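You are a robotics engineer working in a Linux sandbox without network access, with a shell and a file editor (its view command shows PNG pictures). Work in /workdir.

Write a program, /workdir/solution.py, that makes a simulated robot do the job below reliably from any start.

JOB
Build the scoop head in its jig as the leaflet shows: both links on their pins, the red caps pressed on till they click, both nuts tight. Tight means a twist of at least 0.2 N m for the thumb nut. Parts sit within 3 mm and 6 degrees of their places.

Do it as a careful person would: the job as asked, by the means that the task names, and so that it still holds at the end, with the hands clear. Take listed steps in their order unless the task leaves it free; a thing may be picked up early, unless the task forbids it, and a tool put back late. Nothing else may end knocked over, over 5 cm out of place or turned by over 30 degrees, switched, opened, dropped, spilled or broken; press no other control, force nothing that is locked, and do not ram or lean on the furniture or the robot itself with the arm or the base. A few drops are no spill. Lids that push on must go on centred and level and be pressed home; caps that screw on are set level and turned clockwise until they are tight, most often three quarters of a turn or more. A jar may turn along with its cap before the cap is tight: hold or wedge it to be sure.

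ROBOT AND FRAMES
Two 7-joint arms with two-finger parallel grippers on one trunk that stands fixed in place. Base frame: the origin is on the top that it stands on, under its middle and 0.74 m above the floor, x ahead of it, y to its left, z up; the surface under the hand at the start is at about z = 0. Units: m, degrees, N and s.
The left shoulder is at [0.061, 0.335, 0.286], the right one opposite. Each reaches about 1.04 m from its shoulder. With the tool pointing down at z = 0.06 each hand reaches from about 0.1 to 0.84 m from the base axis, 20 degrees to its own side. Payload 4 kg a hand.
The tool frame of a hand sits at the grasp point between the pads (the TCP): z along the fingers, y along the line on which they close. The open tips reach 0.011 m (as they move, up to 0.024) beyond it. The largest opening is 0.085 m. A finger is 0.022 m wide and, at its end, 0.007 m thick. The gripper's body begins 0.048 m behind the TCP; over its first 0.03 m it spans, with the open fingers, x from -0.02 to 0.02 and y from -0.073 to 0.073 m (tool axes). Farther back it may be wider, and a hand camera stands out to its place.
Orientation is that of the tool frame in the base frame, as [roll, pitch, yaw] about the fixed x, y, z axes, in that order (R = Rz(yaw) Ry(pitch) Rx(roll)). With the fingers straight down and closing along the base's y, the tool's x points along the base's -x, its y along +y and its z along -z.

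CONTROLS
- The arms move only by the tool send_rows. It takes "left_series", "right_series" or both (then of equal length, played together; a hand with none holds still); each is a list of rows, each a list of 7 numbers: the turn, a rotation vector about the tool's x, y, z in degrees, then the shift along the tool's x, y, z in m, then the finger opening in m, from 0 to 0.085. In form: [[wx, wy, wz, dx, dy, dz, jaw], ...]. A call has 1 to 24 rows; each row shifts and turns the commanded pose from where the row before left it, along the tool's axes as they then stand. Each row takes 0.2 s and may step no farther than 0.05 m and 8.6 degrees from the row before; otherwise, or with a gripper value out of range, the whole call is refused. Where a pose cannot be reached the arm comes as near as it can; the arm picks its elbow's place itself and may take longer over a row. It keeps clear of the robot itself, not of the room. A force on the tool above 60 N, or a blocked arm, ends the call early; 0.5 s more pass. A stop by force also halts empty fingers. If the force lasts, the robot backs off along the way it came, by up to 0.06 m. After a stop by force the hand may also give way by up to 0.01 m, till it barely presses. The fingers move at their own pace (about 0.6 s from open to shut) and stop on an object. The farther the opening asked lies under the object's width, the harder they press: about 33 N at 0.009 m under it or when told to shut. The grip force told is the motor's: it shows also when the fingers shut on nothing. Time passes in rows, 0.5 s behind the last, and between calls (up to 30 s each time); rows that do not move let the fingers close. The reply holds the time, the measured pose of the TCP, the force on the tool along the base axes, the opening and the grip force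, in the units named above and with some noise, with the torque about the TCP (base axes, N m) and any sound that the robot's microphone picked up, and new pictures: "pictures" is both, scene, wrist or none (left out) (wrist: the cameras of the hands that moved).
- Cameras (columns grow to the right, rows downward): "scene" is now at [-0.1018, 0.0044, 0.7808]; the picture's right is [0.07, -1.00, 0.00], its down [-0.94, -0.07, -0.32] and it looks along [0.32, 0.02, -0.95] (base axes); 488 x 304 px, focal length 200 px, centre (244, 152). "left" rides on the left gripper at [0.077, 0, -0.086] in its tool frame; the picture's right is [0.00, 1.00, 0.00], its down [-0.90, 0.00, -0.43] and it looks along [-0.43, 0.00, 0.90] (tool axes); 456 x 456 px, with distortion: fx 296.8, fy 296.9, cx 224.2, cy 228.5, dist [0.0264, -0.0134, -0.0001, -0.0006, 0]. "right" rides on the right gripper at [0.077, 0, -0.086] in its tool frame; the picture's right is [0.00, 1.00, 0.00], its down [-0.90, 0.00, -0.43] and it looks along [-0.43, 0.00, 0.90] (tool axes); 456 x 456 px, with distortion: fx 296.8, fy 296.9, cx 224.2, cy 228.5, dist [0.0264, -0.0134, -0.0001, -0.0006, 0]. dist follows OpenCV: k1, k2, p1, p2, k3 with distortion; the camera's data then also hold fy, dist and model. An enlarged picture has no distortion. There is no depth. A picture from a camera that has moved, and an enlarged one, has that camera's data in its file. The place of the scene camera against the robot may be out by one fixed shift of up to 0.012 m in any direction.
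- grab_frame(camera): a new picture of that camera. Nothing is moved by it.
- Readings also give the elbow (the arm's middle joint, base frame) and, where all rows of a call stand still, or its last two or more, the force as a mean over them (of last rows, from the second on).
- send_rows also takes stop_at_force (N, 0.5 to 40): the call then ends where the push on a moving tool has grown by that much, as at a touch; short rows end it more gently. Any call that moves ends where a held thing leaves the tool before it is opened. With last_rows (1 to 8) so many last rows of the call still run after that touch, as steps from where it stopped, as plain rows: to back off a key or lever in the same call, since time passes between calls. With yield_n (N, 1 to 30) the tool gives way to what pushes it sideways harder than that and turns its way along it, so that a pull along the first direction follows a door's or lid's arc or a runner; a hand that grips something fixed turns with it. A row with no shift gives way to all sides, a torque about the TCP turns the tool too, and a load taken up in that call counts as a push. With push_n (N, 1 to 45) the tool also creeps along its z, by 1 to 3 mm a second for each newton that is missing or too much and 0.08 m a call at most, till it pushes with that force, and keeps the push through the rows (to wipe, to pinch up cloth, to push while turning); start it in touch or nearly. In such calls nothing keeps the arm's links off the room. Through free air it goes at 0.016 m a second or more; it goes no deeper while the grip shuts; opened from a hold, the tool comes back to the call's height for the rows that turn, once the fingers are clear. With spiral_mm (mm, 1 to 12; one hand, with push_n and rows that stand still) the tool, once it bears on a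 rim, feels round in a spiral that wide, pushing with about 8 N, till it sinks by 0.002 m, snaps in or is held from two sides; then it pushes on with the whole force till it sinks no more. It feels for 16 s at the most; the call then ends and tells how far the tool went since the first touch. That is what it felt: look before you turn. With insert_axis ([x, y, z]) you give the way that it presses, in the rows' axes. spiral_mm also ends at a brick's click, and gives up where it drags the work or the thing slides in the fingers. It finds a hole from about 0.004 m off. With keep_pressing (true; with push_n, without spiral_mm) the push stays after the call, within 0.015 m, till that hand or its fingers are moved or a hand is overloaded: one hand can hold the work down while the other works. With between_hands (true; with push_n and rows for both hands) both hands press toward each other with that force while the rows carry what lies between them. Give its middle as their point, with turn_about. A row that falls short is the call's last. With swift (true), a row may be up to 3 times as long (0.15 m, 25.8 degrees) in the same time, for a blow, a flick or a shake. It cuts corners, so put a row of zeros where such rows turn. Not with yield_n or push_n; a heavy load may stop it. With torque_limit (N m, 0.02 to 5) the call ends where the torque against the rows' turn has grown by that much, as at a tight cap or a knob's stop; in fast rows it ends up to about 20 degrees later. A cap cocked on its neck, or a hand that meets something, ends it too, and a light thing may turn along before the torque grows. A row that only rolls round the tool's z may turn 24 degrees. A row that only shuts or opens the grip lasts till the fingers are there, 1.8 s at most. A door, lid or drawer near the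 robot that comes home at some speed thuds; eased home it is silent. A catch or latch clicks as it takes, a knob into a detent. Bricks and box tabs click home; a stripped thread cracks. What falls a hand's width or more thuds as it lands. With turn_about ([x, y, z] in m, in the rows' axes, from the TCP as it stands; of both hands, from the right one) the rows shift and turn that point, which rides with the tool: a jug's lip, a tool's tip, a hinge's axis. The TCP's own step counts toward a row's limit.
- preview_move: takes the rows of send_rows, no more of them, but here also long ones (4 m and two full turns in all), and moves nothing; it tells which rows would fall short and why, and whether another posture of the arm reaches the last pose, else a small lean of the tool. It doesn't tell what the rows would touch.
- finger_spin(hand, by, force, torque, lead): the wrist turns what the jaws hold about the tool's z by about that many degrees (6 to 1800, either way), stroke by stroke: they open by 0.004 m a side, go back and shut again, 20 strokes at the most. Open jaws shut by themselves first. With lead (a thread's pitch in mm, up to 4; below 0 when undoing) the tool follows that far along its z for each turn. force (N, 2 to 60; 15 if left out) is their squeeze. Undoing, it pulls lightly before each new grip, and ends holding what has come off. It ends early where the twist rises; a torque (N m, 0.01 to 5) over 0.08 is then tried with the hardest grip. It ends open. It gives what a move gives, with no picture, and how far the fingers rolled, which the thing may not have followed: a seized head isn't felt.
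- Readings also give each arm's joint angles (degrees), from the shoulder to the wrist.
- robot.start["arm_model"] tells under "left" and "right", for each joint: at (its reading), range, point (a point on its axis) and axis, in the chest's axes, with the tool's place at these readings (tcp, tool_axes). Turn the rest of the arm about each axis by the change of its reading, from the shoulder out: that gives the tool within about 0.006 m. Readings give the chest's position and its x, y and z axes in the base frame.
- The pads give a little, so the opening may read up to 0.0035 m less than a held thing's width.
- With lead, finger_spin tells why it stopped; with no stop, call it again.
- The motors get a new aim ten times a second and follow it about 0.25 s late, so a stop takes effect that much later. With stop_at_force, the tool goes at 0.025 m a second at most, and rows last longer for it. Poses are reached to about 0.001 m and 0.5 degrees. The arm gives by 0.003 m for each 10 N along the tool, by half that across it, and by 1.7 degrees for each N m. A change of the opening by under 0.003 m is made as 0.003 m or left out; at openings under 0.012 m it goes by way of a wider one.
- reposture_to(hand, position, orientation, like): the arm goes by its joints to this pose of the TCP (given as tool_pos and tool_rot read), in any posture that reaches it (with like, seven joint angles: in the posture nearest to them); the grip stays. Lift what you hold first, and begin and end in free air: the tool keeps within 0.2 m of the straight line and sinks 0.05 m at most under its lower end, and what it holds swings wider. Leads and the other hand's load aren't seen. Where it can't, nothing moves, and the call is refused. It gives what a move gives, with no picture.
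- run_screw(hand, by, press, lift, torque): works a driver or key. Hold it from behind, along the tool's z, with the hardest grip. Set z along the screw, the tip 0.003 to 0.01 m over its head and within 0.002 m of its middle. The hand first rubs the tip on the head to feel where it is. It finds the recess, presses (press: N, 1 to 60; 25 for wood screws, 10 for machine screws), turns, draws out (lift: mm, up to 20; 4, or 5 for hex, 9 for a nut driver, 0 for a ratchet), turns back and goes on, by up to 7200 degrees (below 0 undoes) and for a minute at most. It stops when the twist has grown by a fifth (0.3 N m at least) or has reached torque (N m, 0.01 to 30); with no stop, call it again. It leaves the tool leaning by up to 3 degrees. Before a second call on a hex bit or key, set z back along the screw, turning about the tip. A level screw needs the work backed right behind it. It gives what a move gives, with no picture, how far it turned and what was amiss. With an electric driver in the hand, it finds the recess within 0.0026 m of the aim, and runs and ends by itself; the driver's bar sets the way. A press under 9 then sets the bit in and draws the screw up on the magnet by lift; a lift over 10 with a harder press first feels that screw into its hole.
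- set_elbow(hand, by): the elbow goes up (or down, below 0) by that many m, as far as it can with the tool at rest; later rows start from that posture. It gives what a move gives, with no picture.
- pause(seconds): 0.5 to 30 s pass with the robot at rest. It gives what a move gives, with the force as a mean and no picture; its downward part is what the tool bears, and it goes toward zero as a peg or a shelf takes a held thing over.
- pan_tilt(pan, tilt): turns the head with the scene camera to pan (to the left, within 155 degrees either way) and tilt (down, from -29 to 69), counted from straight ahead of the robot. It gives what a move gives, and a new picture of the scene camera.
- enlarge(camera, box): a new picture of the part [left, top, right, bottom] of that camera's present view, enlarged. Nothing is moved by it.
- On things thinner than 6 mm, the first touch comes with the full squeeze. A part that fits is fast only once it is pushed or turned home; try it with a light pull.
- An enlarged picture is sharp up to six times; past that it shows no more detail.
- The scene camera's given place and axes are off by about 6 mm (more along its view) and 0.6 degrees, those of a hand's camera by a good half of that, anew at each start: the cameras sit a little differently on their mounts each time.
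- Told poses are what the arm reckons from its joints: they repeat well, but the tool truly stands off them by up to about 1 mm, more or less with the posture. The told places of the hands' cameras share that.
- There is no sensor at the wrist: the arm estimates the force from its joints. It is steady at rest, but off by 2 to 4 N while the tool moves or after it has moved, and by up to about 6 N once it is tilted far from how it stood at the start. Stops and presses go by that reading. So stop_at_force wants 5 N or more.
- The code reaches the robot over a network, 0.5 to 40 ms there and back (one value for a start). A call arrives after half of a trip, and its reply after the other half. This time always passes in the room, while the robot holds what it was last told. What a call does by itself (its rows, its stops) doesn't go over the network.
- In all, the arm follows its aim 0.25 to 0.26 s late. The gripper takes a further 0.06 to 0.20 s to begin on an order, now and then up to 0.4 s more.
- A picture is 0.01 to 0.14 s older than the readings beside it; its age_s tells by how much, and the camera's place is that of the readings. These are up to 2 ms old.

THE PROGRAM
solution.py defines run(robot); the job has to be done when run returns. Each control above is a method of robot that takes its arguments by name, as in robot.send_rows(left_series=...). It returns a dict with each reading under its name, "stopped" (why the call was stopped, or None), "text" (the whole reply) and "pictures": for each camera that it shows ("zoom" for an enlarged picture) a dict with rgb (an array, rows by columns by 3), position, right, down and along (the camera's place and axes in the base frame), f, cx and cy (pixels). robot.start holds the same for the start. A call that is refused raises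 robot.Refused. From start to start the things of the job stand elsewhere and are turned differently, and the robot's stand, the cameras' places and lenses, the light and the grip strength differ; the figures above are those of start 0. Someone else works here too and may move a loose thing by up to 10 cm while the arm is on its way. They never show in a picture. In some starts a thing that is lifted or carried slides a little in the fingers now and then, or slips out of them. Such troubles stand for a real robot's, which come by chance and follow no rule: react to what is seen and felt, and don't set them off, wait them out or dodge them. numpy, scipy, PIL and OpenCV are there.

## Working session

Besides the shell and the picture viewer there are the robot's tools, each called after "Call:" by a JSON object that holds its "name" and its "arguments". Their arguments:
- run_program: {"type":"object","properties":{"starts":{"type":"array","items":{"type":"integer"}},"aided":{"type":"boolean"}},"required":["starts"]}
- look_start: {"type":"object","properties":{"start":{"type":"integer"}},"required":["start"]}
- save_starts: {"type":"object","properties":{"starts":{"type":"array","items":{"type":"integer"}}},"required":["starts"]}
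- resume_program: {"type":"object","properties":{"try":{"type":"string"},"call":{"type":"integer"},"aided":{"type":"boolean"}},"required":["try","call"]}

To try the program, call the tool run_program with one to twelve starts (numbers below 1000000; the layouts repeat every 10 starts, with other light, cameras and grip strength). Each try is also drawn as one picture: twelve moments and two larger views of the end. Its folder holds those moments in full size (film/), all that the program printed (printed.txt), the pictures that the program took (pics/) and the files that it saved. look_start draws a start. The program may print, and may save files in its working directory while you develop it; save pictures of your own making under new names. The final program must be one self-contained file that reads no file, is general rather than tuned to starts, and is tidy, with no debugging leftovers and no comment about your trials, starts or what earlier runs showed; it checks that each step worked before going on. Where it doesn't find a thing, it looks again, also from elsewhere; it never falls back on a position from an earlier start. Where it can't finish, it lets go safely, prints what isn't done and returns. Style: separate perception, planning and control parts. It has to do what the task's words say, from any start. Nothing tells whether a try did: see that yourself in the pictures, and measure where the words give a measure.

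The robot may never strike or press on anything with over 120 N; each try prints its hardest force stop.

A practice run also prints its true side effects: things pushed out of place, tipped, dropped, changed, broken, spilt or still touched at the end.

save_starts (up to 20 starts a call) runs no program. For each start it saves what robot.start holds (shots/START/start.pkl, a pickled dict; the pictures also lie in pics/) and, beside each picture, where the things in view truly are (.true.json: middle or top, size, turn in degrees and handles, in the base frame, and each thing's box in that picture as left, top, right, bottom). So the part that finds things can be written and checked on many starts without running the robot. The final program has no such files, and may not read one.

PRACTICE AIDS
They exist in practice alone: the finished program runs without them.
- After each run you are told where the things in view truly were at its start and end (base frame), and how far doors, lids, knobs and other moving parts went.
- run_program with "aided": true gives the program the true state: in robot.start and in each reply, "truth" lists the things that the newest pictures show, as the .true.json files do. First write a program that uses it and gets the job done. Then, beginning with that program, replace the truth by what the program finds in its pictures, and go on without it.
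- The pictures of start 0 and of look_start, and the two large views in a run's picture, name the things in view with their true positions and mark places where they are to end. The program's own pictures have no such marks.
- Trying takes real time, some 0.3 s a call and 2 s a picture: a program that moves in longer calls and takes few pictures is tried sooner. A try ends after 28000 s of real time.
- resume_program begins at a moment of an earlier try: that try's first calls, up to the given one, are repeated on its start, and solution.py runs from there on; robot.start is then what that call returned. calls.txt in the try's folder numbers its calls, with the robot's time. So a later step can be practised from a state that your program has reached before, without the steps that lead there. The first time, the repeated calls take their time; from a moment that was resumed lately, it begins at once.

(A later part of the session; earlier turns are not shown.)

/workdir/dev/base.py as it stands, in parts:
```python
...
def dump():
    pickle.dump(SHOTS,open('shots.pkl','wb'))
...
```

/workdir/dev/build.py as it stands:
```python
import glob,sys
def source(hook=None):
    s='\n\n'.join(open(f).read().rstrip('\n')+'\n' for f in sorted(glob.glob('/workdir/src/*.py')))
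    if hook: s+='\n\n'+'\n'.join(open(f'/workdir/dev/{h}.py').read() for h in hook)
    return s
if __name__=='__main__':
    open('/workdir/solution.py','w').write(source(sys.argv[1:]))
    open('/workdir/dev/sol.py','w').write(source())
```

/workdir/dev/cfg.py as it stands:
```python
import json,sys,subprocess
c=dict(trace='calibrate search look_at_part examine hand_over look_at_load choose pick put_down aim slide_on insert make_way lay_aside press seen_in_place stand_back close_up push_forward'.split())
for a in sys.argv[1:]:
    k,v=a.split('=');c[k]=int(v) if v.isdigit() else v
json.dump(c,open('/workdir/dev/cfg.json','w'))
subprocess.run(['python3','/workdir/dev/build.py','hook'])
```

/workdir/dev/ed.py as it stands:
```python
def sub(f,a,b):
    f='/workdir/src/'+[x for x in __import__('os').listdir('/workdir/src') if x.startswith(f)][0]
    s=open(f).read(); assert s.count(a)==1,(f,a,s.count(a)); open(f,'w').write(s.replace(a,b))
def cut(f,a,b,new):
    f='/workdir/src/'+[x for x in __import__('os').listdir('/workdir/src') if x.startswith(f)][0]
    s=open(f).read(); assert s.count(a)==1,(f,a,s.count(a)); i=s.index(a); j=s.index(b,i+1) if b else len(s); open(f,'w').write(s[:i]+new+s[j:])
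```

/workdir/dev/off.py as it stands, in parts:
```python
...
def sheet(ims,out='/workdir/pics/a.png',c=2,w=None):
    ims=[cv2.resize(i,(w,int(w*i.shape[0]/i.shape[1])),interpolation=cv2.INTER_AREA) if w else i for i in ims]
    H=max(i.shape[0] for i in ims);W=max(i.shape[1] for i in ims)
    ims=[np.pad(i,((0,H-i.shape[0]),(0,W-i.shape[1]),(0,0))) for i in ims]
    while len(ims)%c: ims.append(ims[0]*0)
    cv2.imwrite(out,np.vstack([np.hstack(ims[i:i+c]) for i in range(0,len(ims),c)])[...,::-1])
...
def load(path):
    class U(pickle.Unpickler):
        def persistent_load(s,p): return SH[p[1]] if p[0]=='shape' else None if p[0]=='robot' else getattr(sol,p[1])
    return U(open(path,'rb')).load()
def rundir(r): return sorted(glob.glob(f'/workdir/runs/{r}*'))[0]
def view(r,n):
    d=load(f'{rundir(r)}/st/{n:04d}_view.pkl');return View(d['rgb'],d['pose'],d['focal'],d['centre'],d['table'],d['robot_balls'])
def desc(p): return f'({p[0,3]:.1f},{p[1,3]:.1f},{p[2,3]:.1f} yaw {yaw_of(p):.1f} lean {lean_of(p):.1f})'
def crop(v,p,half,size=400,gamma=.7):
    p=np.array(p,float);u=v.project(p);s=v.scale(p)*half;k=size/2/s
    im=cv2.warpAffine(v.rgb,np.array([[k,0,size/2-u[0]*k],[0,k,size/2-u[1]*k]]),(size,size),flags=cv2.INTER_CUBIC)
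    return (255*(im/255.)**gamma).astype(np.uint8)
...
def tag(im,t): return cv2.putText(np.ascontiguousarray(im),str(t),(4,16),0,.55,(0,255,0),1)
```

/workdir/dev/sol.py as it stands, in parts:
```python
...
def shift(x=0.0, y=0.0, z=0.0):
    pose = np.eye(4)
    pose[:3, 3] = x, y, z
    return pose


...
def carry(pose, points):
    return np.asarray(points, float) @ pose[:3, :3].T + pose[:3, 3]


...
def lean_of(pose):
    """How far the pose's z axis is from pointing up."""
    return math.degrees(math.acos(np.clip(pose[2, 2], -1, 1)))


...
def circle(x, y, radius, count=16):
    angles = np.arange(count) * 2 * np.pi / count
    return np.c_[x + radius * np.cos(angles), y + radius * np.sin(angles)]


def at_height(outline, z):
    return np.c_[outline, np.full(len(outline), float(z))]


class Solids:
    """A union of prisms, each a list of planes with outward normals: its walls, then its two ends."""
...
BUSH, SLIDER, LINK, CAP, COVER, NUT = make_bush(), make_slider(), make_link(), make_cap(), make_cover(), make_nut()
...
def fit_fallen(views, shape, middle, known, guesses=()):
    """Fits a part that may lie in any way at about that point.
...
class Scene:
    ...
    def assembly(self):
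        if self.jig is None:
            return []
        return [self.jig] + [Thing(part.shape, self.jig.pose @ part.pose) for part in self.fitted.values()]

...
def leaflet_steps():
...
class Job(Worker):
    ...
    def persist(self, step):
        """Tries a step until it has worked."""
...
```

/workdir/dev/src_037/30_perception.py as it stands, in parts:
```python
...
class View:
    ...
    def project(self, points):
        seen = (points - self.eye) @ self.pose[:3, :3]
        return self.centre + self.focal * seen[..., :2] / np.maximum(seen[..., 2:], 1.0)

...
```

View /workdir/pics/a.png

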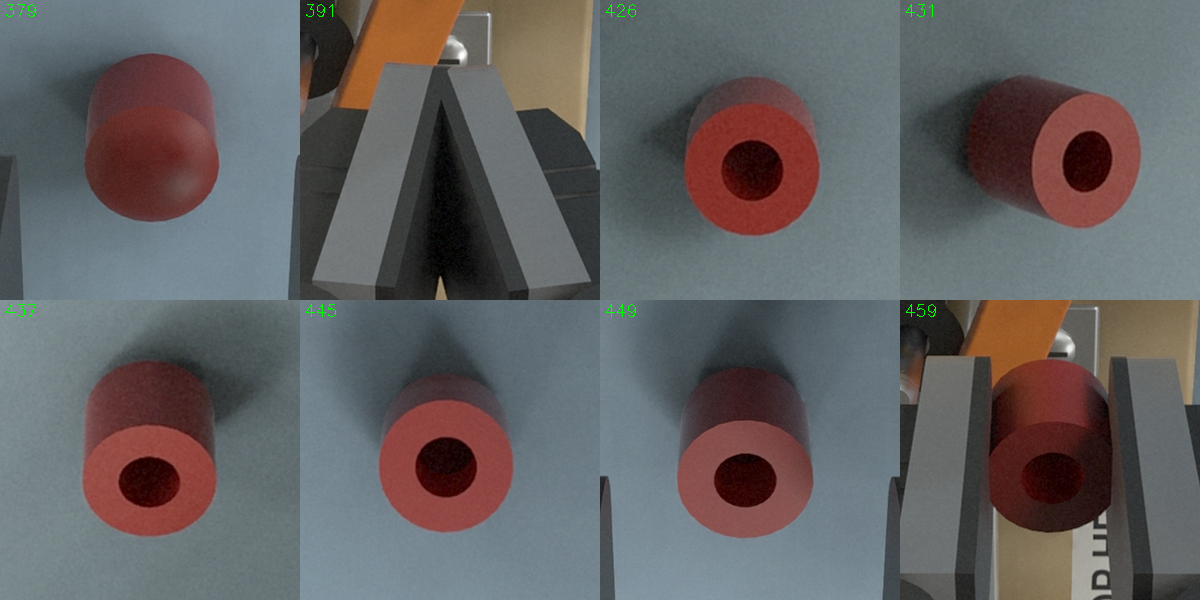

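```bash
cd /workdir; sed -n 128,290p src/30_perception.py
```

```text
def colour_scores(view, shape, poses):
    """How well the shape's colours agree with the picture at each pose, from 0 to 1."""
    points = shape.marks @ poses[:, :3, :3].transpose(0, 2, 1) + poses[:, None, :3, 3]
    flags = view.flags_at(points)
    return np.where(flags == BLOCKED, 0.5, flags & shape.mark_paints > 0).mean(1)


def search_colours(view, shape, anchor, span, rest=np.eye(4)):
    """The pose, resting like `rest` with the anchor near that point, whose colours agree best."""
    offset = carry(rest, shape.anchor)[:2]
    upright = lean_of(rest) < 1
    period = shape.symmetry if upright else 360
    step, turn_step = shape.grain, min(20.0, math.degrees(1.5 * shape.grain / shape.radius))

    def best_of(middle, reach, step, yaws):
        ticks = np.arange(-round(reach / step), round(reach / step) + 1) * step
        places = middle + np.array(list(itertools.product(ticks, ticks)))
        found = []
        for yaw in yaws:
            poses = np.tile(turn(2, yaw) @ shift(*-offset) @ rest, (len(places), 1, 1))
            poses[:, :2, 3] += places
            scores = colour_scores(view, shape, poses)
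            place = places[scores >= scores.max() - 1e-9].mean(0)
            found.append((scores.max(), yaw, place))
        return max(found, key=lambda item: item[0])

    _, yaw, place = best_of(anchor[:2], span, step, np.arange(0, period or 1, turn_step))
    guesses = [yaw, yaw + 180] if period == 360 else [yaw]
    nudges = np.array([0, -1, 1, -2, 2, -3, 3] if period else [0]) * turn_step / 3
    _, yaw, place = max((best_of(place, step * 4 / 3, step / 3, guess + nudges) for guess in guesses),
                        key=lambda item: item[0])
    return flat(*place, 0, yaw) @ shift(*-offset) @ rest


def colour_match(view, thing):
    """The share of a thing that is in view, and how surely that share shows it."""
    shape = thing.shape
    flags = view.flags_at(carry(thing.pose, shape.marks))
    seen = flags != BLOCKED
    if not seen.any():
        return 0.0, 0.0
    inside = (flags & shape.mark_paints > 0)[seen].mean()
    hull = cv2.convexHull(carry(thing.pose, shape.corners)[:, :2].astype(np.float32))[:, 0]
    outward = hull - hull.mean(0)
    outward *= (3 + shape.grain) / np.hypot(*outward.T)[:, None]
    around = at_height(hull + outward, thing.centre[2])
    around = np.r_[around, (around + np.roll(around, 1, 0)) / 2]
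    flags = view.flags_at(around[~thing.solids.grown(2).hide(view.eye, around)])
    spill = (flags & CLUES[shape][0] > 0).mean() if len(flags) else 0.0
    return float(seen.mean()), float(inside - max(0.0, spill - 0.25))


# ---- measuring things by their edges ----------------------------------------

@dataclass
class Fit:
    pose: np.ndarray
    information: np.ndarray     # what the pictures alone tell of a step in the thing's frame
    support: float              # the share of the expected edges that were found
    shown: float = 0.0          # the share of the edges that nothing hides


def firmness(*spreads):
    """The information matrix of a pose known to within these shifts and turns."""
    return np.diag(1.0 / np.square(spreads))


def seek_edges(view, pixels, normals, reach):
    """For each pixel the offset along its normal of the likeliest edge, and its contrast."""
    step = max(0.5, reach / 10)
    ticks = np.arange(-round(reach / step) - 2, round(reach / step) + 3) * step
    low = np.clip(pixels.min(0) - 2 * reach - 6, 0, view.size - 2).astype(int)
    high = np.clip(pixels.max(0) + 2 * reach + 6, 0, view.size).astype(int)
    image = np.sqrt(view.rgb[low[1]:high[1], low[0]:high[0]].astype(np.float32) + 8) * 16
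    image = cv2.GaussianBlur(image, (0, 0), max(0.7, 0.9 * step))
    tangents = normals[:, ::-1] * (-1, 1)
    profiles = 0
    for aside in (-3 * step, 0, 3 * step):
        spots = ((pixels - low + aside * tangents)[:, None] + ticks[:, None] * normals[:, None]).astype(np.float32)
        profiles += cv2.remap(image, spots, None, cv2.INTER_CUBIC, borderMode=cv2.BORDER_REPLICATE) / 3
    slopes = np.linalg.norm(profiles[:, 2:] - profiles[:, :-2], axis=2)
    before, here, after = slopes[:, :-2], slopes[:, 1:-1], slopes[:, 2:]
    merit = ((here >= before) & (here > after)) * here * np.exp(-0.5 * (ticks[2:-2] / (0.6 * reach)) ** 2)
    best = np.arange(len(pixels)), merit.argmax(1)
    bend = np.minimum(before[best] - 2 * here[best] + after[best], -1e-6)
    offsets = ticks[2:-2][best[1]] + step * np.clip(0.5 * (before[best] - after[best]) / bend, -1, 1)
    return offsets, here[best] * (merit[best] > 0)


def match_edges(view, shape, pose, reach, others):
    """Pairs the shape's visible edge samples with edges of the picture; None if too few are visible."""
    eye = carry(inv(pose), view.eye)
    edges = shape.edges_from(eye)
    edges = edges[~shape.solids.grown(-0.15).hide(eye, edges[:, :3])]
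    points = carry(pose, edges[:, :3])
    pixels = view.project(points)
    scale = view.scale(carry(pose, shape.centre))
    along = (view.project(points + 0.1 * edges[:, 3:6] @ pose[:3, :3].T) - pixels) / 0.1
    length = np.hypot(*along.T)
    keep = view.contains(pixels, 4) & (length > 0.2 * scale)
    keep[keep] = ~(others.hide(view.eye, points[keep]) | balls_hide(view.robot_balls, view.eye, points[keep]))
    if keep.sum() < 6:
        return None
    normals = along[keep][:, ::-1] * (-1, 1) / length[keep, None]
    window = max(1.5, reach * scale)
    offsets, contrast = seek_edges(view, pixels[keep], normals, window)
    weights = edges[keep, 6] * np.minimum(length[keep] / scale, 1)
    trust = np.clip((contrast - 2) / 8, 0, 1)
    return dict(view=view, points=edges[keep, :3], normals=normals, weights=weights, trust=trust, scale=scale,
                targets=pixels[keep] + offsets[:, None] * normals, window=window,
                shown=keep.sum() / (length > 0.2 * scale).sum())


def edge_errors(match, pose):
    """The pixel errors of matched edges, and how they change with a step in the thing's frame."""
    view, normals = match["view"], match["normals"]
    relative = inv(view.pose) @ pose
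    seen = carry(relative, match["points"])
    flat_seen = seen[:, :2] / seen[:, 2:]
    errors = ((view.centre + view.focal * flat_seen - match["targets"]) * normals).sum(1)
    pull = (np.c_[normals, -(normals * flat_seen).sum(1)] * view.focal / seen[:, 2:]) @ relative[:3, :3]
    return errors, np.c_[pull, np.radians(np.cross(match["points"], pull))]


def fit_edges(views, shape, guess, prior, reach, others=Solids()):
    """Refines a pose on the edges in some pictures. The guess may be off by `reach`."""
    pose, information, support = guess, np.zeros((6, 6)), 0.0
    others = others.grown(0.3)
    for window in (reach, reach / 2, max(reach / 4, 0.6), 0.6):
        matches = [match for view in views if (match := match_edges(view, shape, pose, window, others))]
        if not matches:
            return Fit(guess, np.zeros((6, 6)), 0.0)
        for _ in range(4):
            information, gradient, found, expected = np.zeros((6, 6)), np.zeros(6), 0.0, 0.0
            for match in matches:
                errors, slopes = edge_errors(match, pose)
                noise = math.hypot(0.4, shape.roughness * match["scale"])
                agreement = match["trust"] / (1 + (errors / max(noise, match["window"] / 4)) ** 2)
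                weights = match["weights"] * agreement / noise ** 2 * min(1.0, 30 / match["weights"].sum())
                information += slopes.T @ (slopes * weights[:, None])
                gradient += slopes.T @ (errors * weights)
                found += match["weights"] @ ((abs(errors) < 2 * noise) & (match["trust"] > 0.15))
                expected += match["weights"].sum()
            pose = pose @ from_step(-np.linalg.solve(information + prior,
                                                     gradient + prior @ to_step(inv(guess) @ pose)))
            support = found / expected
    return Fit(pose, information, support, sum(match["shown"] for match in matches) / len(views))


# ---- finding how a thing lies from its outline ------------------------------

def lookalikes(shape, things):
    """The things that have the shape's colour."""
    return [thing for thing in things if thing.shape.patch_paints[0] == shape.patch_paints[0]]


def outline_planes(view, shape, paint, middle, known):
    """The planes through the eye that touch the patch of a colour round a point, facing outward."""
    count, ray = 48, middle - view.eye
    spacing = (1.2 * shape.radius + 20) / count
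    ticks = np.arange(-count, count + 1) * spacing
    across = np.linalg.svd(ray[None])[2][1:]
    rays = ray + np.stack(np.meshgrid(ticks, ticks, indexing="ij"), -1) @ across
```

```bash
cd /workdir; sed -n 1,165p src/20_models.py; sed -n 236,290p src/20_models.py
```

```text
# =============================================================================
# Models of the things and of the robot
# =============================================================================

(BLUE, WOOD, NEUTRAL, PALE, WHITE, DARK, RED, ORANGE, YELLOW, GREEN, NOT_BLUE,
 BLOCKED) = (1 << bit for bit in range(12))


ACROSS, ALL_ROUND = (0, 180), tuple(range(0, 360, 30))


@dataclass(frozen=True)
class Grip:
    """Where a part can be held."""
    spots: list             # x and y on the part, the best first
    top: float              # height of the part there
    depth: float            # how far the fingertips reach down from that
    width: float
    yaws: tuple = ACROSS    # at 0 the fingers close along the part's y axis


class Shape:
    """A rigid thing: its solid pieces, the edges it shows and its colours.

    Its frame lies on its underside with z up. `symmetry` is the least turn
    about z that leaves it the same, or 0 for a round thing. It is put into
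    the jig by `grip`; the spare grips only serve to move it on the table.
    """

    def __init__(self, name, paint, grain, anchor, symmetry=360, grip=None, spare_grips=()):
        self.name, self.paint, self.grain, self.roughness = name, paint, grain, 0.12
        self.anchor, self.symmetry = np.array(anchor, float), symmetry
        self.grip, self.grips = grip, [grip, *spare_grips]
        self.reversible = False     # whether either face may be up
        self.even = False           # whether all edges count alike
        self.patch_paints = [paint]     # the colours that it shows however it lies, by a strict and a wide measure
        self.solids = Solids()
        self.corners, self.painted_corners, self.marks = np.empty((3, 0, 3))
        self.mark_paints = np.empty(0, int)
        self.edges = np.empty((0, 7))    # point, direction, weight
        self.walls, self.domes = [], []

    def block(self, outline, bottom, top, painted=True):
        corners = np.r_[at_height(outline, bottom), at_height(outline, top)]
        self.solids += Solids.prism(outline, bottom, top)
        self.corners = np.r_[self.corners, corners]
        if painted:
            self.painted_corners = np.r_[self.painted_corners, corners]

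    def mark(self, points, paint=None):
        """Points at which a picture should show a colour."""
        self.marks = np.r_[self.marks, points]
        self.mark_paints = np.r_[self.mark_paints, np.full(len(points), paint or self.paint)]

    def patch(self, x0, x1, y0, y1, z, columns, rows, paint=None):
        grid = itertools.product(np.linspace(x0, x1, columns), np.linspace(y0, y1, rows), [z])
        self.mark(np.array(list(grid)), paint)

    def line(self, start, end, weight=1.0):
        self.edges = np.r_[self.edges, edge_samples(start, end, self.grain / 2, weight)]

    def rim(self, outline, z, weight=1.0, closed=True):
        points = at_height(outline, z)
        for start, end in list(zip(points, np.roll(points, -1, 0)))[:None if closed else -1]:
            self.line(start, end, weight)

    def arc(self, x, y, radius, z, weight=1.0, first=0, last=360):
        count = max(10, int(radius * math.radians(last - first) / self.grain * 2))
        angles = np.radians(first + (np.arange(count) + 0.5) / count * (last - first))
        c, s, one = np.cos(angles), np.sin(angles), np.ones(count)
        samples = np.c_[x + radius * c, y + radius * s, z * one, -s, c, 0 * one, weight * one]
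        self.edges = np.r_[self.edges, samples]

    def wall(self, outline, bottom, top, weight=1.0):
        """An upright wall round a convex outline; where it turns away from the eye, it shows an edge."""
        self.walls.append((outline, Solids.prism(outline, bottom, top).pieces[0][:-2], bottom, top, weight))

    def rod(self, x, y, radius, bottom, top, weight=1.0, bevel=0.0):
        self.block(circle(x, y, radius), bottom, top, painted=not bevel)
        self.wall(circle(x, y, radius, 64), bottom, top - bevel, weight)

    def pin(self, x, y, bottom, top):
        self.rod(x, y, 2.97, bottom, top, 0.7, bevel=2)
        self.arc(x, y, 2, top)

    def dome(self, radius, bottom, top, weight=1.0):
        """The top slice of a ball about the z axis, whose outline depends on the eye."""
        ball = (radius ** 2 + (top - bottom) ** 2) / (2 * (top - bottom))
        self.block(circle(0, 0, 0.62 * radius), bottom, (bottom + top) / 2)
        self.block(circle(0, 0, 0.5, 3), bottom, top)
        self.domes.append((np.array([0, 0, top - ball]), ball, bottom, weight))

    def edges_from(self, eye):
        found = [self.edges]
        for middle, radius, bottom, weight in self.domes:
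            across, ring = np.linalg.svd((eye - middle)[None])[2][1:], circle(0, 0, 1, 60)
            points = middle + radius * ring @ across
            samples = np.c_[points, ring[:, ::-1] * (-1, 1) @ across, np.full(len(ring), weight)]
            found.append(samples[points[:, 2] > bottom + 0.3])
        for outline, planes, bottom, top, weight in self.walls:
            facing = planes @ (*eye, 1) > 0
            found += [edge_samples((*foot, bottom), (*foot, top), self.grain / 2, weight)
                      for foot in outline[facing != np.roll(facing, 1)]]
        edges = np.concatenate(found)
        edges[:, 6] = np.where(self.even, 1.0, edges[:, 6])
        return edges[edges[:, 6] > 0]

    @cached_property
    def fallen(self):
        """The shape as it is sought when any side may be up: all edges count alike and may be a little off."""
        shape = copy.copy(self)
        shape.even, shape.roughness = True, 0.3
        return shape

    @cached_property
    def rests(self):
        """The rotations in which it lies still on a table."""
        faces, downs = ConvexHull(self.corners).equations, []
        for face in faces[np.argsort(-faces @ (*self.centre, 1))]:
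            foot = self.centre - face[:3] * (face @ (*self.centre, 1))
            down = face[:3] if self.symmetry else np.array([math.hypot(*face[:2]), 0, face[2]])
            if (faces @ (*foot, 1)).max() < 1 and all(down @ other < 0.99 for other in downs):
                downs.append(down)
        return [(turn(1, 180 - math.degrees(math.acos(np.clip(z, -1, 1))))
                 @ turn(2, -math.degrees(math.atan2(y, x))))[:3, :3] for x, y, z in downs]

    @cached_property
    def half_turns(self):
        """Half turns about its middle, round its x, y and z axis; its outline hardly tells them apart."""
        middle = (self.painted_corners.min(0) + self.painted_corners.max(0)) / 2
        return [shift(*middle) @ turn(axis, 180) @ shift(*-middle) for axis in range(3)]

    @cached_property
    def centre(self):
        return (self.corners.min(0) + self.corners.max(0)) / 2

    @cached_property
    def radius(self):
        return float(np.linalg.norm(self.corners - self.centre, axis=1).max())

    @cached_property
    def sizes(self):
        """Its thickness, width and length."""
        return np.sort(np.ptp(self.painted_corners, axis=0))

    @cached_property
    def height(self):
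        return float(self.corners[:, 2].max())

    @cached_property
    def balls(self):
        """Small balls that stand in for the thing while it is carried."""
        points = np.r_[self.marks, self.corners[::2]]
        return np.c_[points, np.zeros(len(points))]


def edge_samples(start, end, spacing, weight):
    start, end = np.asarray(start, float), np.asarray(end, float)
    length = np.linalg.norm(end - start)
    count = max(2, round(length / spacing))
    points = start + np.outer((np.arange(count) + 1) / (count + 1), end - start)
    return np.c_[points, np.tile(np.r_[(end - start) / length, weight], (count, 1))]


PIVOT_Y, PIVOT_TOP = 14.0, 78.0
    shape.mark(at_height(circle(0, 0, 4.7, 12), 19))
    for z in (3, 10):
        shape.mark(at_height(circle(0, 0, 4.5, 8), z), YELLOW | DARK)
    return shape


def make_slider():
    """The origin lies between the two pins."""
    top = 9.0
    shape = Shape("slider", PALE, 4, (-48, 0, top), grip=Grip([(-50, 0), (-35, 0), (-70, 0)], top, 7.0, 26.2),
                  spare_grips=[Grip([(-98, 0)], top, 7.0, 26.2), Grip([(0, 0)], top, 7.0, 38.2),
                               Grip([(0, SLIDER_PIN_Y), (0, -SLIDER_PIN_Y)], SLIDER_PIN_TOP, 7.5, 6.0, ALL_ROUND)])
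    shape.patch_paints = [WHITE, PALE, NEUTRAL]
    outline = [(9, -19.1), (9, 19.1), (-9, 19.1), (-9, 13.1), (-111, 13.1), (-111, -13.1),
               (-9, -13.1), (-9, -19.1)]
    shape.rim(outline, top)
    shape.rim(outline, 0, 0.3)
    shape.block(rectangle(-9, 9, -19.1, 19.1), 0, top)
    shape.wall(rectangle(-9, 9, -19.1, 19.1), 0, top, 0.5)
    shape.wall(rectangle(-111, 0, -13.1, 13.1), 0, top, 0.5)
    for x0, x1 in ((-12.75, -9), (-62.8, -36.8), (-111, -86.9)):
        shape.block(rectangle(x0, x1, -6.3, 6.3), 0, top)
    for x0, x1 in ((-36.8, -12.75), (-86.9, -62.8)):
        shape.rim(rectangle(x0, x1, -6.3, 6.3), top)
        shape.rim(rectangle(x0, x1, -6.3, 6.3), 0, 0)
        shape.patch(x0 + 7, x1 - 7, 0, 0, top / 2, 3, 1, BLUE | DARK | WOOD | GREEN)
    for side in (1, -1):
        shape.block(rectangle(-111, -9, side * 6.3, side * 13.1), 0, top)
        shape.pin(0, side * SLIDER_PIN_Y, top, SLIDER_PIN_TOP)
    shape.patch(-108, -12, -10, 10, top, 12, 2)
    shape.patch(-6, 6, -17, 17, top, 3, 2)
    shape.patch(-6, 6, -16, 16, top, 2, 2)
    shape.patch(-105, 5, 0, 0, top, 3, 1)
    return shape


def make_link():
    top, half = 8.0, LINK_SPAN / 2
    shape = Shape("link", ORANGE, 3, (0, 0, top), 180, Grip([(-11, 0)], top, 6.4, 11.4),
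                  [Grip([(half, 0)], top, 6.4, 13.6, ALL_ROUND), Grip([(half, 0), (-half, 0)], top, 6.4, 13.6)])
    shape.reversible = True
    shape.block(rectangle(4 - half, half - 4, -5.7, 5.7), 0, top)
    for side in (1, -1):
        shape.line((5 - half, side * 5.7, top), (half - 5, side * 5.7, top))
        shape.line((5 - half, side * 5.7, 0), (half - 5, side * 5.7, 0), 0.3)
        shape.rod(side * half, 0, 6.8, 0, top)
        shape.arc(side * half, 0, 6.8, top, 1.5, -20 - 90 * side, 200 - 90 * side)
        shape.arc(side * half, 0, 6.8, 0, 0.3, -20 - 90 * side, 200 - 90 * side)
        shape.arc(side * half, 0, 3.3, top, 1.5)
        shape.mark(at_height(circle(side * half, 0, 5, 6), top))
    shape.patch(7 - half, half - 7, -3.8, 3.8, top, 10, 2)
    return shape


def make_cap():
```

```bash
cd /workdir; grep -n "class View" -A62 src/30_perception.py | grep -n "def \|rgb"; sed -n 226,240p src/20_models.py; cd dev; cat > _t.py <<'E'
from off import *
def stat(v,pose):
    out=[]
    for r in (2.0,4.4):
        u=v.project(carry(pose,at_height(circle(0,0,r,12),12))).astype(np.float32)
        out.append(cv2.remap(cv2.GaussianBlur(v.rgb,(0,0),1),u[None],None,cv2.INTER_LINEAR)[0].astype(float).sum(1)+1)
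    q=np.sort(out[0]/out[1]); return q[8]
R=[]
for d in sorted(glob.glob('/workdir/runs/0[23]*_start*')):
    r=os.path.basename(d)
    for f in sorted(glob.glob(d+'/st/*_fit*_cap.pkl')):
        try:
            x=load(f); ns,pose=x[0],x[-1]
            for n in ns:
                v=view(r,n)
                R.append((stat(v,pose),r,n,os.path.basename(f)[5:-8],lean_of(pose),pose))
        except Exception as e: pass
print(len(R))
R.sort(key=lambda x:x[0])
pickle.dump(R,open('o.pkl','wb'))
for x in R[:70]: print(round(x[0],2),*x[1:4],round(x[4]))
print(np.percentile([x[0] for x in R],[5,10,25,50,75]))
E
timeout 550 python3 _t.py | column -c 200
```

```text
4:57-    def __init__(self, rgb, pose, focal, centre, table, robot_balls):
5:58-        self.rgb, self.pose, self.focal, self.centre = rgb, pose, focal, np.asarray(centre, float)
6:59-        self.table, self.size = table, np.array(rgb.shape[1::-1])
12:65-    def eye(self):
15:68-    def project(self, points):
19:72-    def ground(self, pixels, z=0.0):
24:77-    def scale(self, point):
28:81-    def contains(self, pixels, border=0):
32:85-    def flags(self):
36:89-    def colours(self):
37:90-        flags = colour_flags(self.rgb, self.table)
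47:100-    def _block(self, flags, points):
51:104-    def blank_out(self, thing, margin):
59:112-    def flags_at(self, points, flags=None):


def make_bush():
    shape = Shape("bush", YELLOW, 2, (0, 0, 11), 0, Grip([(0, 0)], 19.0, 14.0, 12.0))
    shape.reversible = True
    shape.rod(0, 0, 6, 0, 19)
    shape.arc(0, 0, 6, 19)
    shape.arc(0, 0, 3.2, 19)
    shape.arc(0, 0, 3.2, 0)
    shape.arc(0, 0, 6, 0, 0.3)
    shape.mark(at_height(circle(0, 0, 4.7, 12), 19))
    for z in (3, 10):
        shape.mark(at_height(circle(0, 0, 4.5, 8), z), YELLOW | DARK)
    return shape
bash: column: command not found
Exception ignored on flushing sys.stdout:
BrokenPipeError: [Errno 32] Broken pipe
```

```bash
cd /workdir/dev; cat > _v.py <<'E'
from off import *
R=pickle.load(open('o.pkl','rb'))
print(len(R),np.percentile([x[0] for x in R],[2,5,10,25,50,75]).round(2).tolist())
seen=set();S=[]
for x in R:
    if (x[1],x[2]) not in seen: seen.add((x[1],x[2])); S.append(x)
print([round(x[0],2) for x in S[:80]])
ims=[tag(crop(view(x[1],x[2]),carry(x[5],(0,0,9)),14,150),f'{x[0]:.2f} {x[3][4:8]} {x[4]:.0f}') for x in S[:96:2]]
sheet(ims,c=8)
E
python3 _v.py
```

```text
947 [0.44, 0.95, 1.0, 1.07, 1.1, 1.16]
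[0.13, 0.14, 0.14, 0.15, 0.16, 0.18, 0.19, 0.19, 0.21, 0.29, 0.41, 0.41, 0.42, 0.44, 0.44, 0.45, 0.45, 0.47, 0.47, 0.47, 0.47, 0.48, 0.48, 0.49, 0.5, 0.55, 0.57, 0.87, 0.89, 0.91, 0.91, 0.91, 0.91, 0.92, 0.92, 0.93, 0.93, 0.93, 0.93, 0.93, 0.93, 0.95, 0.95, 0.95, 0.95, 0.95, 0.95, 0.95, 0.95, 0.95, 0.95, 0.95, 0.96, 0.96, 0.96, 0.96, 0.96, 0.96, 0.96, 0.96, 0.96, 0.96, 0.97, 0.97, 0.97, 0.97, 0.97, 0.98, 0.98, 0.98, 0.98, 0.98, 0.98, 0.98, 0.98, 0.98, 0.99, 0.99, 0.99, 0.99]
```

View /workdir/pics/a.png

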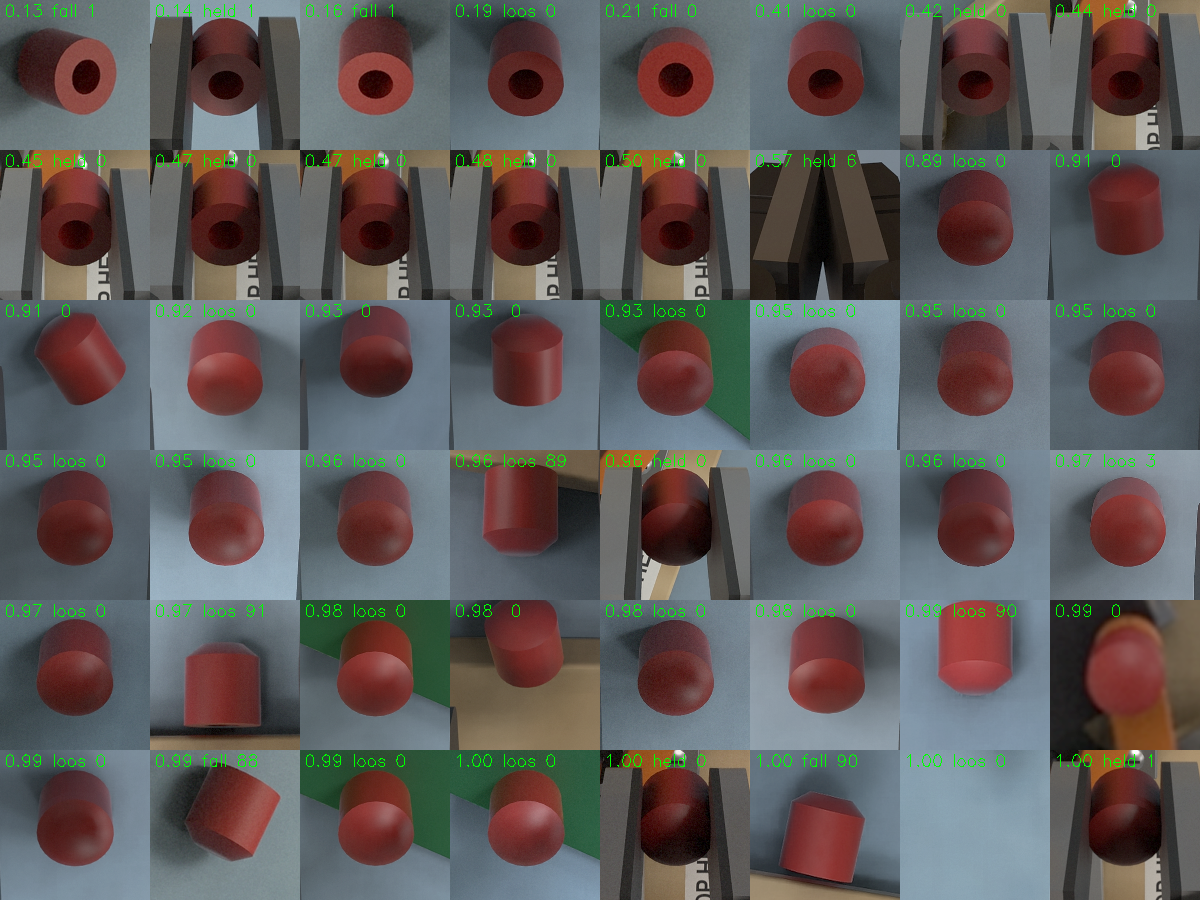

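```bash
cd /workdir/dev; cat > _e.py <<'E'
from ed import *
sub('30','''def fit_edges(views, shape, guess, prior, reach, others=Solids()):''','''def shows_hole(view, pose):
    """Whether a cap's hole shows where its dome should be; either way up, its outline is much the same."""
    rings = view.project(carry(pose, np.array([at_height(circle(0, 0, radius, 12), 12) for radius in (2, 4.4)])))
    inner, outer = cv2.remap(view.rgb, rings.astype(np.float32), None, cv2.INTER_LINEAR).sum(2)
    return np.mean(inner < 0.72 * outer) > 0.7


def fit_edges(views, shape, guess, prior, reach, others=Solids()):''')
sub('30','''            support = found / expected
''','''            support = found / expected
    if shape in (CAP, CAP.fallen) and any(shows_hole(view, pose) for view in views):
        support /= 2
''')
E
python3 _e.py; python3 build.py; cat > _v.py <<'E'
from off import *
R=pickle.load(open('o.pkl','rb'))
for x in R[:60]:
    print(round(x[0],2),int(shows_hole(view(x[1],x[2]),x[5])),end='; ')
r='037_start81'
job=load(rundir(r)+'/st/0403_job_right_cap.pkl')
for ns in ([426],[426,431],[426,431,437]):
    f=fit_fallen([view(r,n) for n in ns],CAP,np.array([126,-176,5.]),job.scene.assembly(),[shift(125,-176,0)])
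    print(desc(f.pose),f.support)
E
python3 _v.py; cd ..; cat > dev/x1.py <<'E'
robot.start.setdefault('pictures',{})['scene']={'rgb':np.zeros((304,488,3))}
for st in leaflet_steps()[8:9]: job.persist(st)
E
python3 dev/cfg.py resume=/workdir/runs/037_start81/st/0403_job_right_cap.pkl exec=/workdir/dev/x1.py
```

```text
0.13 1; 0.14 1; 0.14 1; 0.15 1; 0.15 1; 0.16 1; 0.18 1; 0.19 1; 0.19 1; 0.2 1; 0.2 1; 0.21 1; 0.22 1; 0.29 1; 0.29 1; 0.41 1; 0.41 1; 0.42 1; 0.44 1; 0.44 1; 0.45 1; 0.45 1; 0.47 1; 0.47 1; 0.47 1; 0.47 1; 0.48 1; 0.48 1; 0.49 1; 0.5 1; 0.55 1; 0.57 1; 0.87 0; 0.87 0; 0.89 0; 0.91 0; 0.91 0; 0.91 0; 0.91 0; 0.92 0; 0.92 0; 0.93 0; 0.93 0; 0.93 0; 0.93 0; 0.93 0; 0.93 0; 0.95 0; 0.95 0; 0.95 0; 0.95 0; 0.95 0; 0.95 0; 0.95 0; 0.95 0; 0.95 0; 0.95 0; 0.95 0; 0.96 0; 0.96 0; (124.8,-175.7,14.8 yaw 23.4 lean 179.9) 1.0000000000000002
(124.9,-175.9,14.6 yaw 8.7 lean 179.5) 1.0000000000000002
(124.8,-175.7,14.3 yaw 113.4 lean 179.3) 1.0000000000000002
```

Call:
{"name": "resume_program", "arguments": {"try": "037_start81", "call": 403}}

```text
start 81: the program ran to its end; ended at 666 s after 205 calls; force stops 0; side effects: sh cap1 is still touched; picture: runs/043_start81/film.png
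truly, at the start (base frame, m): scoop jaw middle [0.166, 0.031, 0.029], turned -156.0 degrees; link middle [0.278, 0.171, 0.019], turned -93.0 degrees; scoop jaw middle [0.372, -0.411, 0.029], turned -93.0 degrees; bush middle [0.337, -0.637, 0.018], turned -8.0 degrees; link middle [0.215, -0.586, 0.019], turned -91.0 degrees; slider middle [0.343, 0.007, 0.009], turned -2.0 degrees; cover plate middle [0.187, -0.446, 0.004], turned -65.0 degrees; thumb nut middle [0.291, 0.048, 0.009], turned 79.0 degrees; pin cap middle [0.139, -0.594, 0.007], turned 149.0 degrees; thumb nut middle [0.131, -0.522, 0.009], turned -133.0 degrees; parts board middle [0.272, -0.587, 0.009], turned -91.0 degrees; scoop leaflet middle [0.554, -0.211, 0.133], turned -93.0 degrees; parts board middle [0.335, 0.168, 0.009], turned -93.0 degrees
truly, at the end (base frame, m): scoop jaw middle [0.203, -0.267, 0.051], turned -1.0 degrees; link middle [0.251, -0.214, 0.066], turned -70.0 degrees; scoop jaw middle [0.249, -0.267, 0.051], turned -2.0 degrees; link middle [0.203, -0.213, 0.066], turned -110.0 degrees; slider middle [0.227, -0.13, 0.061], turned 0.0 degrees; cover plate middle [0.187, -0.446, 0.004], turned -65.0 degrees; pin cap middle [0.263, -0.247, 0.078], turned -125.0 degrees; thumb nut middle [0.291, 0.048, 0.009], turned 79.0 degrees; pin cap middle [0.139, -0.245, 0.124], turned 100.0 degrees; thumb nut middle [0.131, -0.522, 0.009], turned -133.0 degrees; parts board middle [0.335, 0.168, 0.009], turned -93.0 degrees; insulating tape middle [0.622, 0.245, 0.01], turned -90.0 degrees; parts board middle [0.272, -0.587, 0.009], turned -91.0 degrees; scoop leaflet middle [0.554, -0.211, 0.133], turned -93.0 degrees; roller middle [0.337, 0.685, 0.021], turned -90.0 degrees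; roller middle [0.383, 0.685, 0.021], turned -90.0 degrees
right cap: the right arm fell short on its way
right cap: a hand is not free
right cap: a hand is not free
right cap: a hand is not free
right cap: a hand is not free
right cap: a hand is not free
right cap: a hand is not free
right cap: a hand is not free
right cap: a hand is not free
right cap: a hand is not free
right cap: a hand is not free
right cap: a hand is not free
right cap: a hand is not free
right cap: a hand is not free
Traceback (most recent call last):
  File "solution.py", line 3126, in run
    if CFG.get('exec'): exec(open(CFG['exec']).read(),{**_G,'job':job,'robot':robot})
                        ~~~~^^^^^^^^^^^^^^^^^^^^^^^^^^^^^^^^^^^^^^^^^^^^^^^^^^^^^^^^^
  File "<string>", line 2, in <module>
  File "solution.py", line 2932, in persist
    raise GiveUp(f"the {step.name} could not be put in")
<run_path>.GiveUp: the right cap could not be put in

calls 608 real 812 sim 666.4
```

```bash
cd /workdir; grep -v "  \. \|update\|  fit " runs/043_start81/log.txt | cut -c1-250 | head -90
```

```text
[403 580s t=0] === STEP right cap
[403 580s t=0] search jig
[403 580s t=0] search cap
[419 586s t=0]   suspects 419 0.4 s ['[ 126. -176.    5.] 176']
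[419 586s t=0] calibrate right
[419 586s t=0] examine right 
[419 586s t=0] make_way left 
[421 590s t=502]   make_way -> True 4.0s
[426 596s t=509]     fit_fallen cap [426] (125.1,-175.7,14.9 yaw 68.0 lean 179.9) d [  -0.9    -0.05    7.69 -149.15 -100.6    -0.12] sup 1.0
[431 603s t=515]     fit_fallen cap [431, 426] (125.1,-175.7,14.9 yaw -82.1 lean 179.9) d [   0.02   -0.06    7.66  135.7  -118.15   -0.03] sup 1.0
[437 613s t=524]     fit_fallen cap [437, 431, 426] (125.1,-175.7,14.8 yaw 97.9 lean 179.8) d [  0.01   0.05   7.49 118.08 135.62  -0.08] sup 1.0
[437 613s t=524] choose  (20.6,-36.8,70.0 yaw 0.0 lean 0.0)
[437 615s t=524]   choose -> right cap at (125.1,-175.7,14.8 yaw 97.9 lean 179.8) grasp (111.0,-176.2,22.7 yaw 2.3 lean 118.0) open 26.0 merit -88 direct False onward False rest 90 goal (124.4,-97.7,13.1 yaw 30.0 lean 90.0) 2.3s
[437 615s t=524] calibrate right
[437 615s t=524] look_at_part right 
[446 630s t=541]     fit_loose cap [446] (124.9,-175.2,14.8 yaw 97.9 lean 179.7) d [ 0.48 -0.1   0.04 -0.14  0.41 -0.  ] sup 1.0
[446 630s t=541] choose  (20.6,-36.8,70.0 yaw 0.0 lean 0.0) right
[446 633s t=541]   choose -> right cap at (124.9,-175.2,14.8 yaw 97.9 lean 179.7) grasp (110.8,-174.3,22.7 yaw -4.5 lean 118.0) open 26.0 merit -89 direct False onward False rest 90 goal (104.4,-97.6,13.0 yaw 30.0 lean 90.0) 2.7s
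[446 633s t=541] pick right  
[446 633s t=541] make_way left 
[447 636s t=545]   make_way -> True 2.6s
[454 652s t=569]     fit_loose cap [454] (124.7,-175.8,14.7 yaw 97.9 lean 179.9) d [-0.52 -0.33  0.06  0.14 -0.16 -0.  ] sup 1.0
[454 652s t=569]     fit_loose cap [454, 446] (124.4,-175.6,15.5 yaw 97.9 lean 179.8) d [ 0.27 -0.24 -0.77 -0.12 -0.06 -0.  ] sup 1.0
[460 659s t=576] put_down right (104.4,-97.6,13.0 yaw 30.0 lean 90.0)
[463 664s t=581]   !! Trouble the right arm fell short on its way
[464 665s t=582] lay_aside right
[464 665s t=582] put_down right (103.7,-217.6,13.0 yaw 75.0 lean 90.0)
[465 667s t=583]   !! Trouble the right arm fell short on its way
[465 667s t=583] put_down right (124.6,-57.7,13.0 yaw 45.0 lean 90.0)
[466 668s t=584]   !! Trouble the right arm fell short on its way
[466 668s t=584] put_down right (105.0,22.4,13.0 yaw 15.0 lean 90.0)
[467 669s t=585]   !! Trouble the right arm fell short on its way
[467 670s t=585] put_down right (344.1,-138.9,13.0 yaw 45.0 lean 90.0)
[468 671s t=586]   !! Trouble the right arm fell short on its way
[468 671s t=586] put_down right (363.3,-299.0,13.0 yaw 60.0 lean 90.0)
[469 673s t=587]   !! Trouble the right arm fell short on its way
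[469 673s t=587] === STEP right cap
[469 673s t=587] search jig
[469 673s t=587]   !! Trouble a hand is not free
[469 673s t=587] lay_aside right
[469 673s t=587] put_down right (103.7,-217.6,13.0 yaw 75.0 lean 90.0)
[470 674s t=588]   !! Trouble the right arm fell short on its way
[470 675s t=588] put_down right (182.9,-378.0,13.0 yaw -15.0 lean 90.0)
[471 676s t=589]   !! Trouble the right arm fell short on its way
[471 676s t=589] put_down right (44.0,-157.3,13.0 yaw 45.0 lean 90.0)
[472 677s t=590]   !! Trouble the right arm fell short on its way
[472 677s t=590] put_down right (165.1,42.1,13.0 yaw 30.0 lean 90.0)
[473 679s t=591]   !! Trouble the right arm fell short on its way
[473 679s t=591] put_down right (284.8,-18.5,13.0 yaw 15.0 lean 90.0)
[474 680s t=592]   !! Trouble the right arm fell short on its way
[474 681s t=592] === STEP right cap
[474 681s t=592] search jig
[474 681s t=592]   !! Trouble a hand is not free
[474 681s t=592] lay_aside right
[474 681s t=592] put_down right (103.7,-217.6,13.0 yaw 75.0 lean 90.0)
[475 682s t=593]   !! Trouble the right arm fell short on its way
[475 682s t=593] put_down right (182.9,-378.0,13.0 yaw -15.0 lean 90.0)
[476 683s t=594]   !! Trouble the right arm fell short on its way
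[476 683s t=594] put_down right (44.0,-157.3,13.0 yaw 45.0 lean 90.0)
[477 684s t=595]   !! Trouble the right arm fell short on its way
[477 685s t=595] put_down right (165.1,42.1,13.0 yaw 30.0 lean 90.0)
[478 686s t=596]   !! Trouble the right arm fell short on its way
[478 686s t=596] put_down right (284.8,-18.5,13.0 yaw 15.0 lean 90.0)
[479 687s t=598]   !! Trouble the right arm fell short on its way
[479 687s t=598] stand_back
[479 687s t=598] make_way left 
[480 689s t=599]   make_way -> True 1.2s
[480 689s t=599] make_way right 
[481 690s t=600]   !! Trouble the right arm fell short on its way
[497 695s t=600] === STEP right cap
[497 695s t=600] search jig
[497 695s t=600]   !! Trouble a hand is not free
[497 695s t=600] lay_aside right
[497 695s t=600] put_down right (103.7,-217.6,13.0 yaw 75.0 lean 90.0)
[498 696s t=601]   !! Trouble the right arm fell short on its way
[498 696s t=601] put_down right (63.9,-177.4,13.0 yaw 60.0 lean 90.0)
[499 698s t=602]   !! Trouble the right arm fell short on its way
[499 698s t=602] put_down right (44.0,-157.3,13.0 yaw 45.0 lean 90.0)
[500 699s t=603]   !! Trouble the right arm fell short on its way
[500 699s t=603] put_down right (205.0,21.9,13.0 yaw 30.0 lean 90.0)
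[501 701s t=604]   !! Trouble the right arm fell short on its way
[501 701s t=604] put_down right (364.0,-159.0,13.0 yaw 60.0 lean 90.0)
[502 702s t=605]   !! Trouble the right arm fell short on its way
[502 702s t=605] === STEP right cap
[502 702s t=605] search jig
[502 702s t=605]   !! Trouble a hand is not free
[502 702s t=605] lay_aside right
[502 702s t=605] put_down right (103.7,-217.6,13.0 yaw 75.0 lean 90.0)
[503 704s t=606]   !! Trouble the right arm fell short on its way
[503 704s t=606] put_down right (63.9,-177.4,13.0 yaw 60.0 lean 90.0)
```

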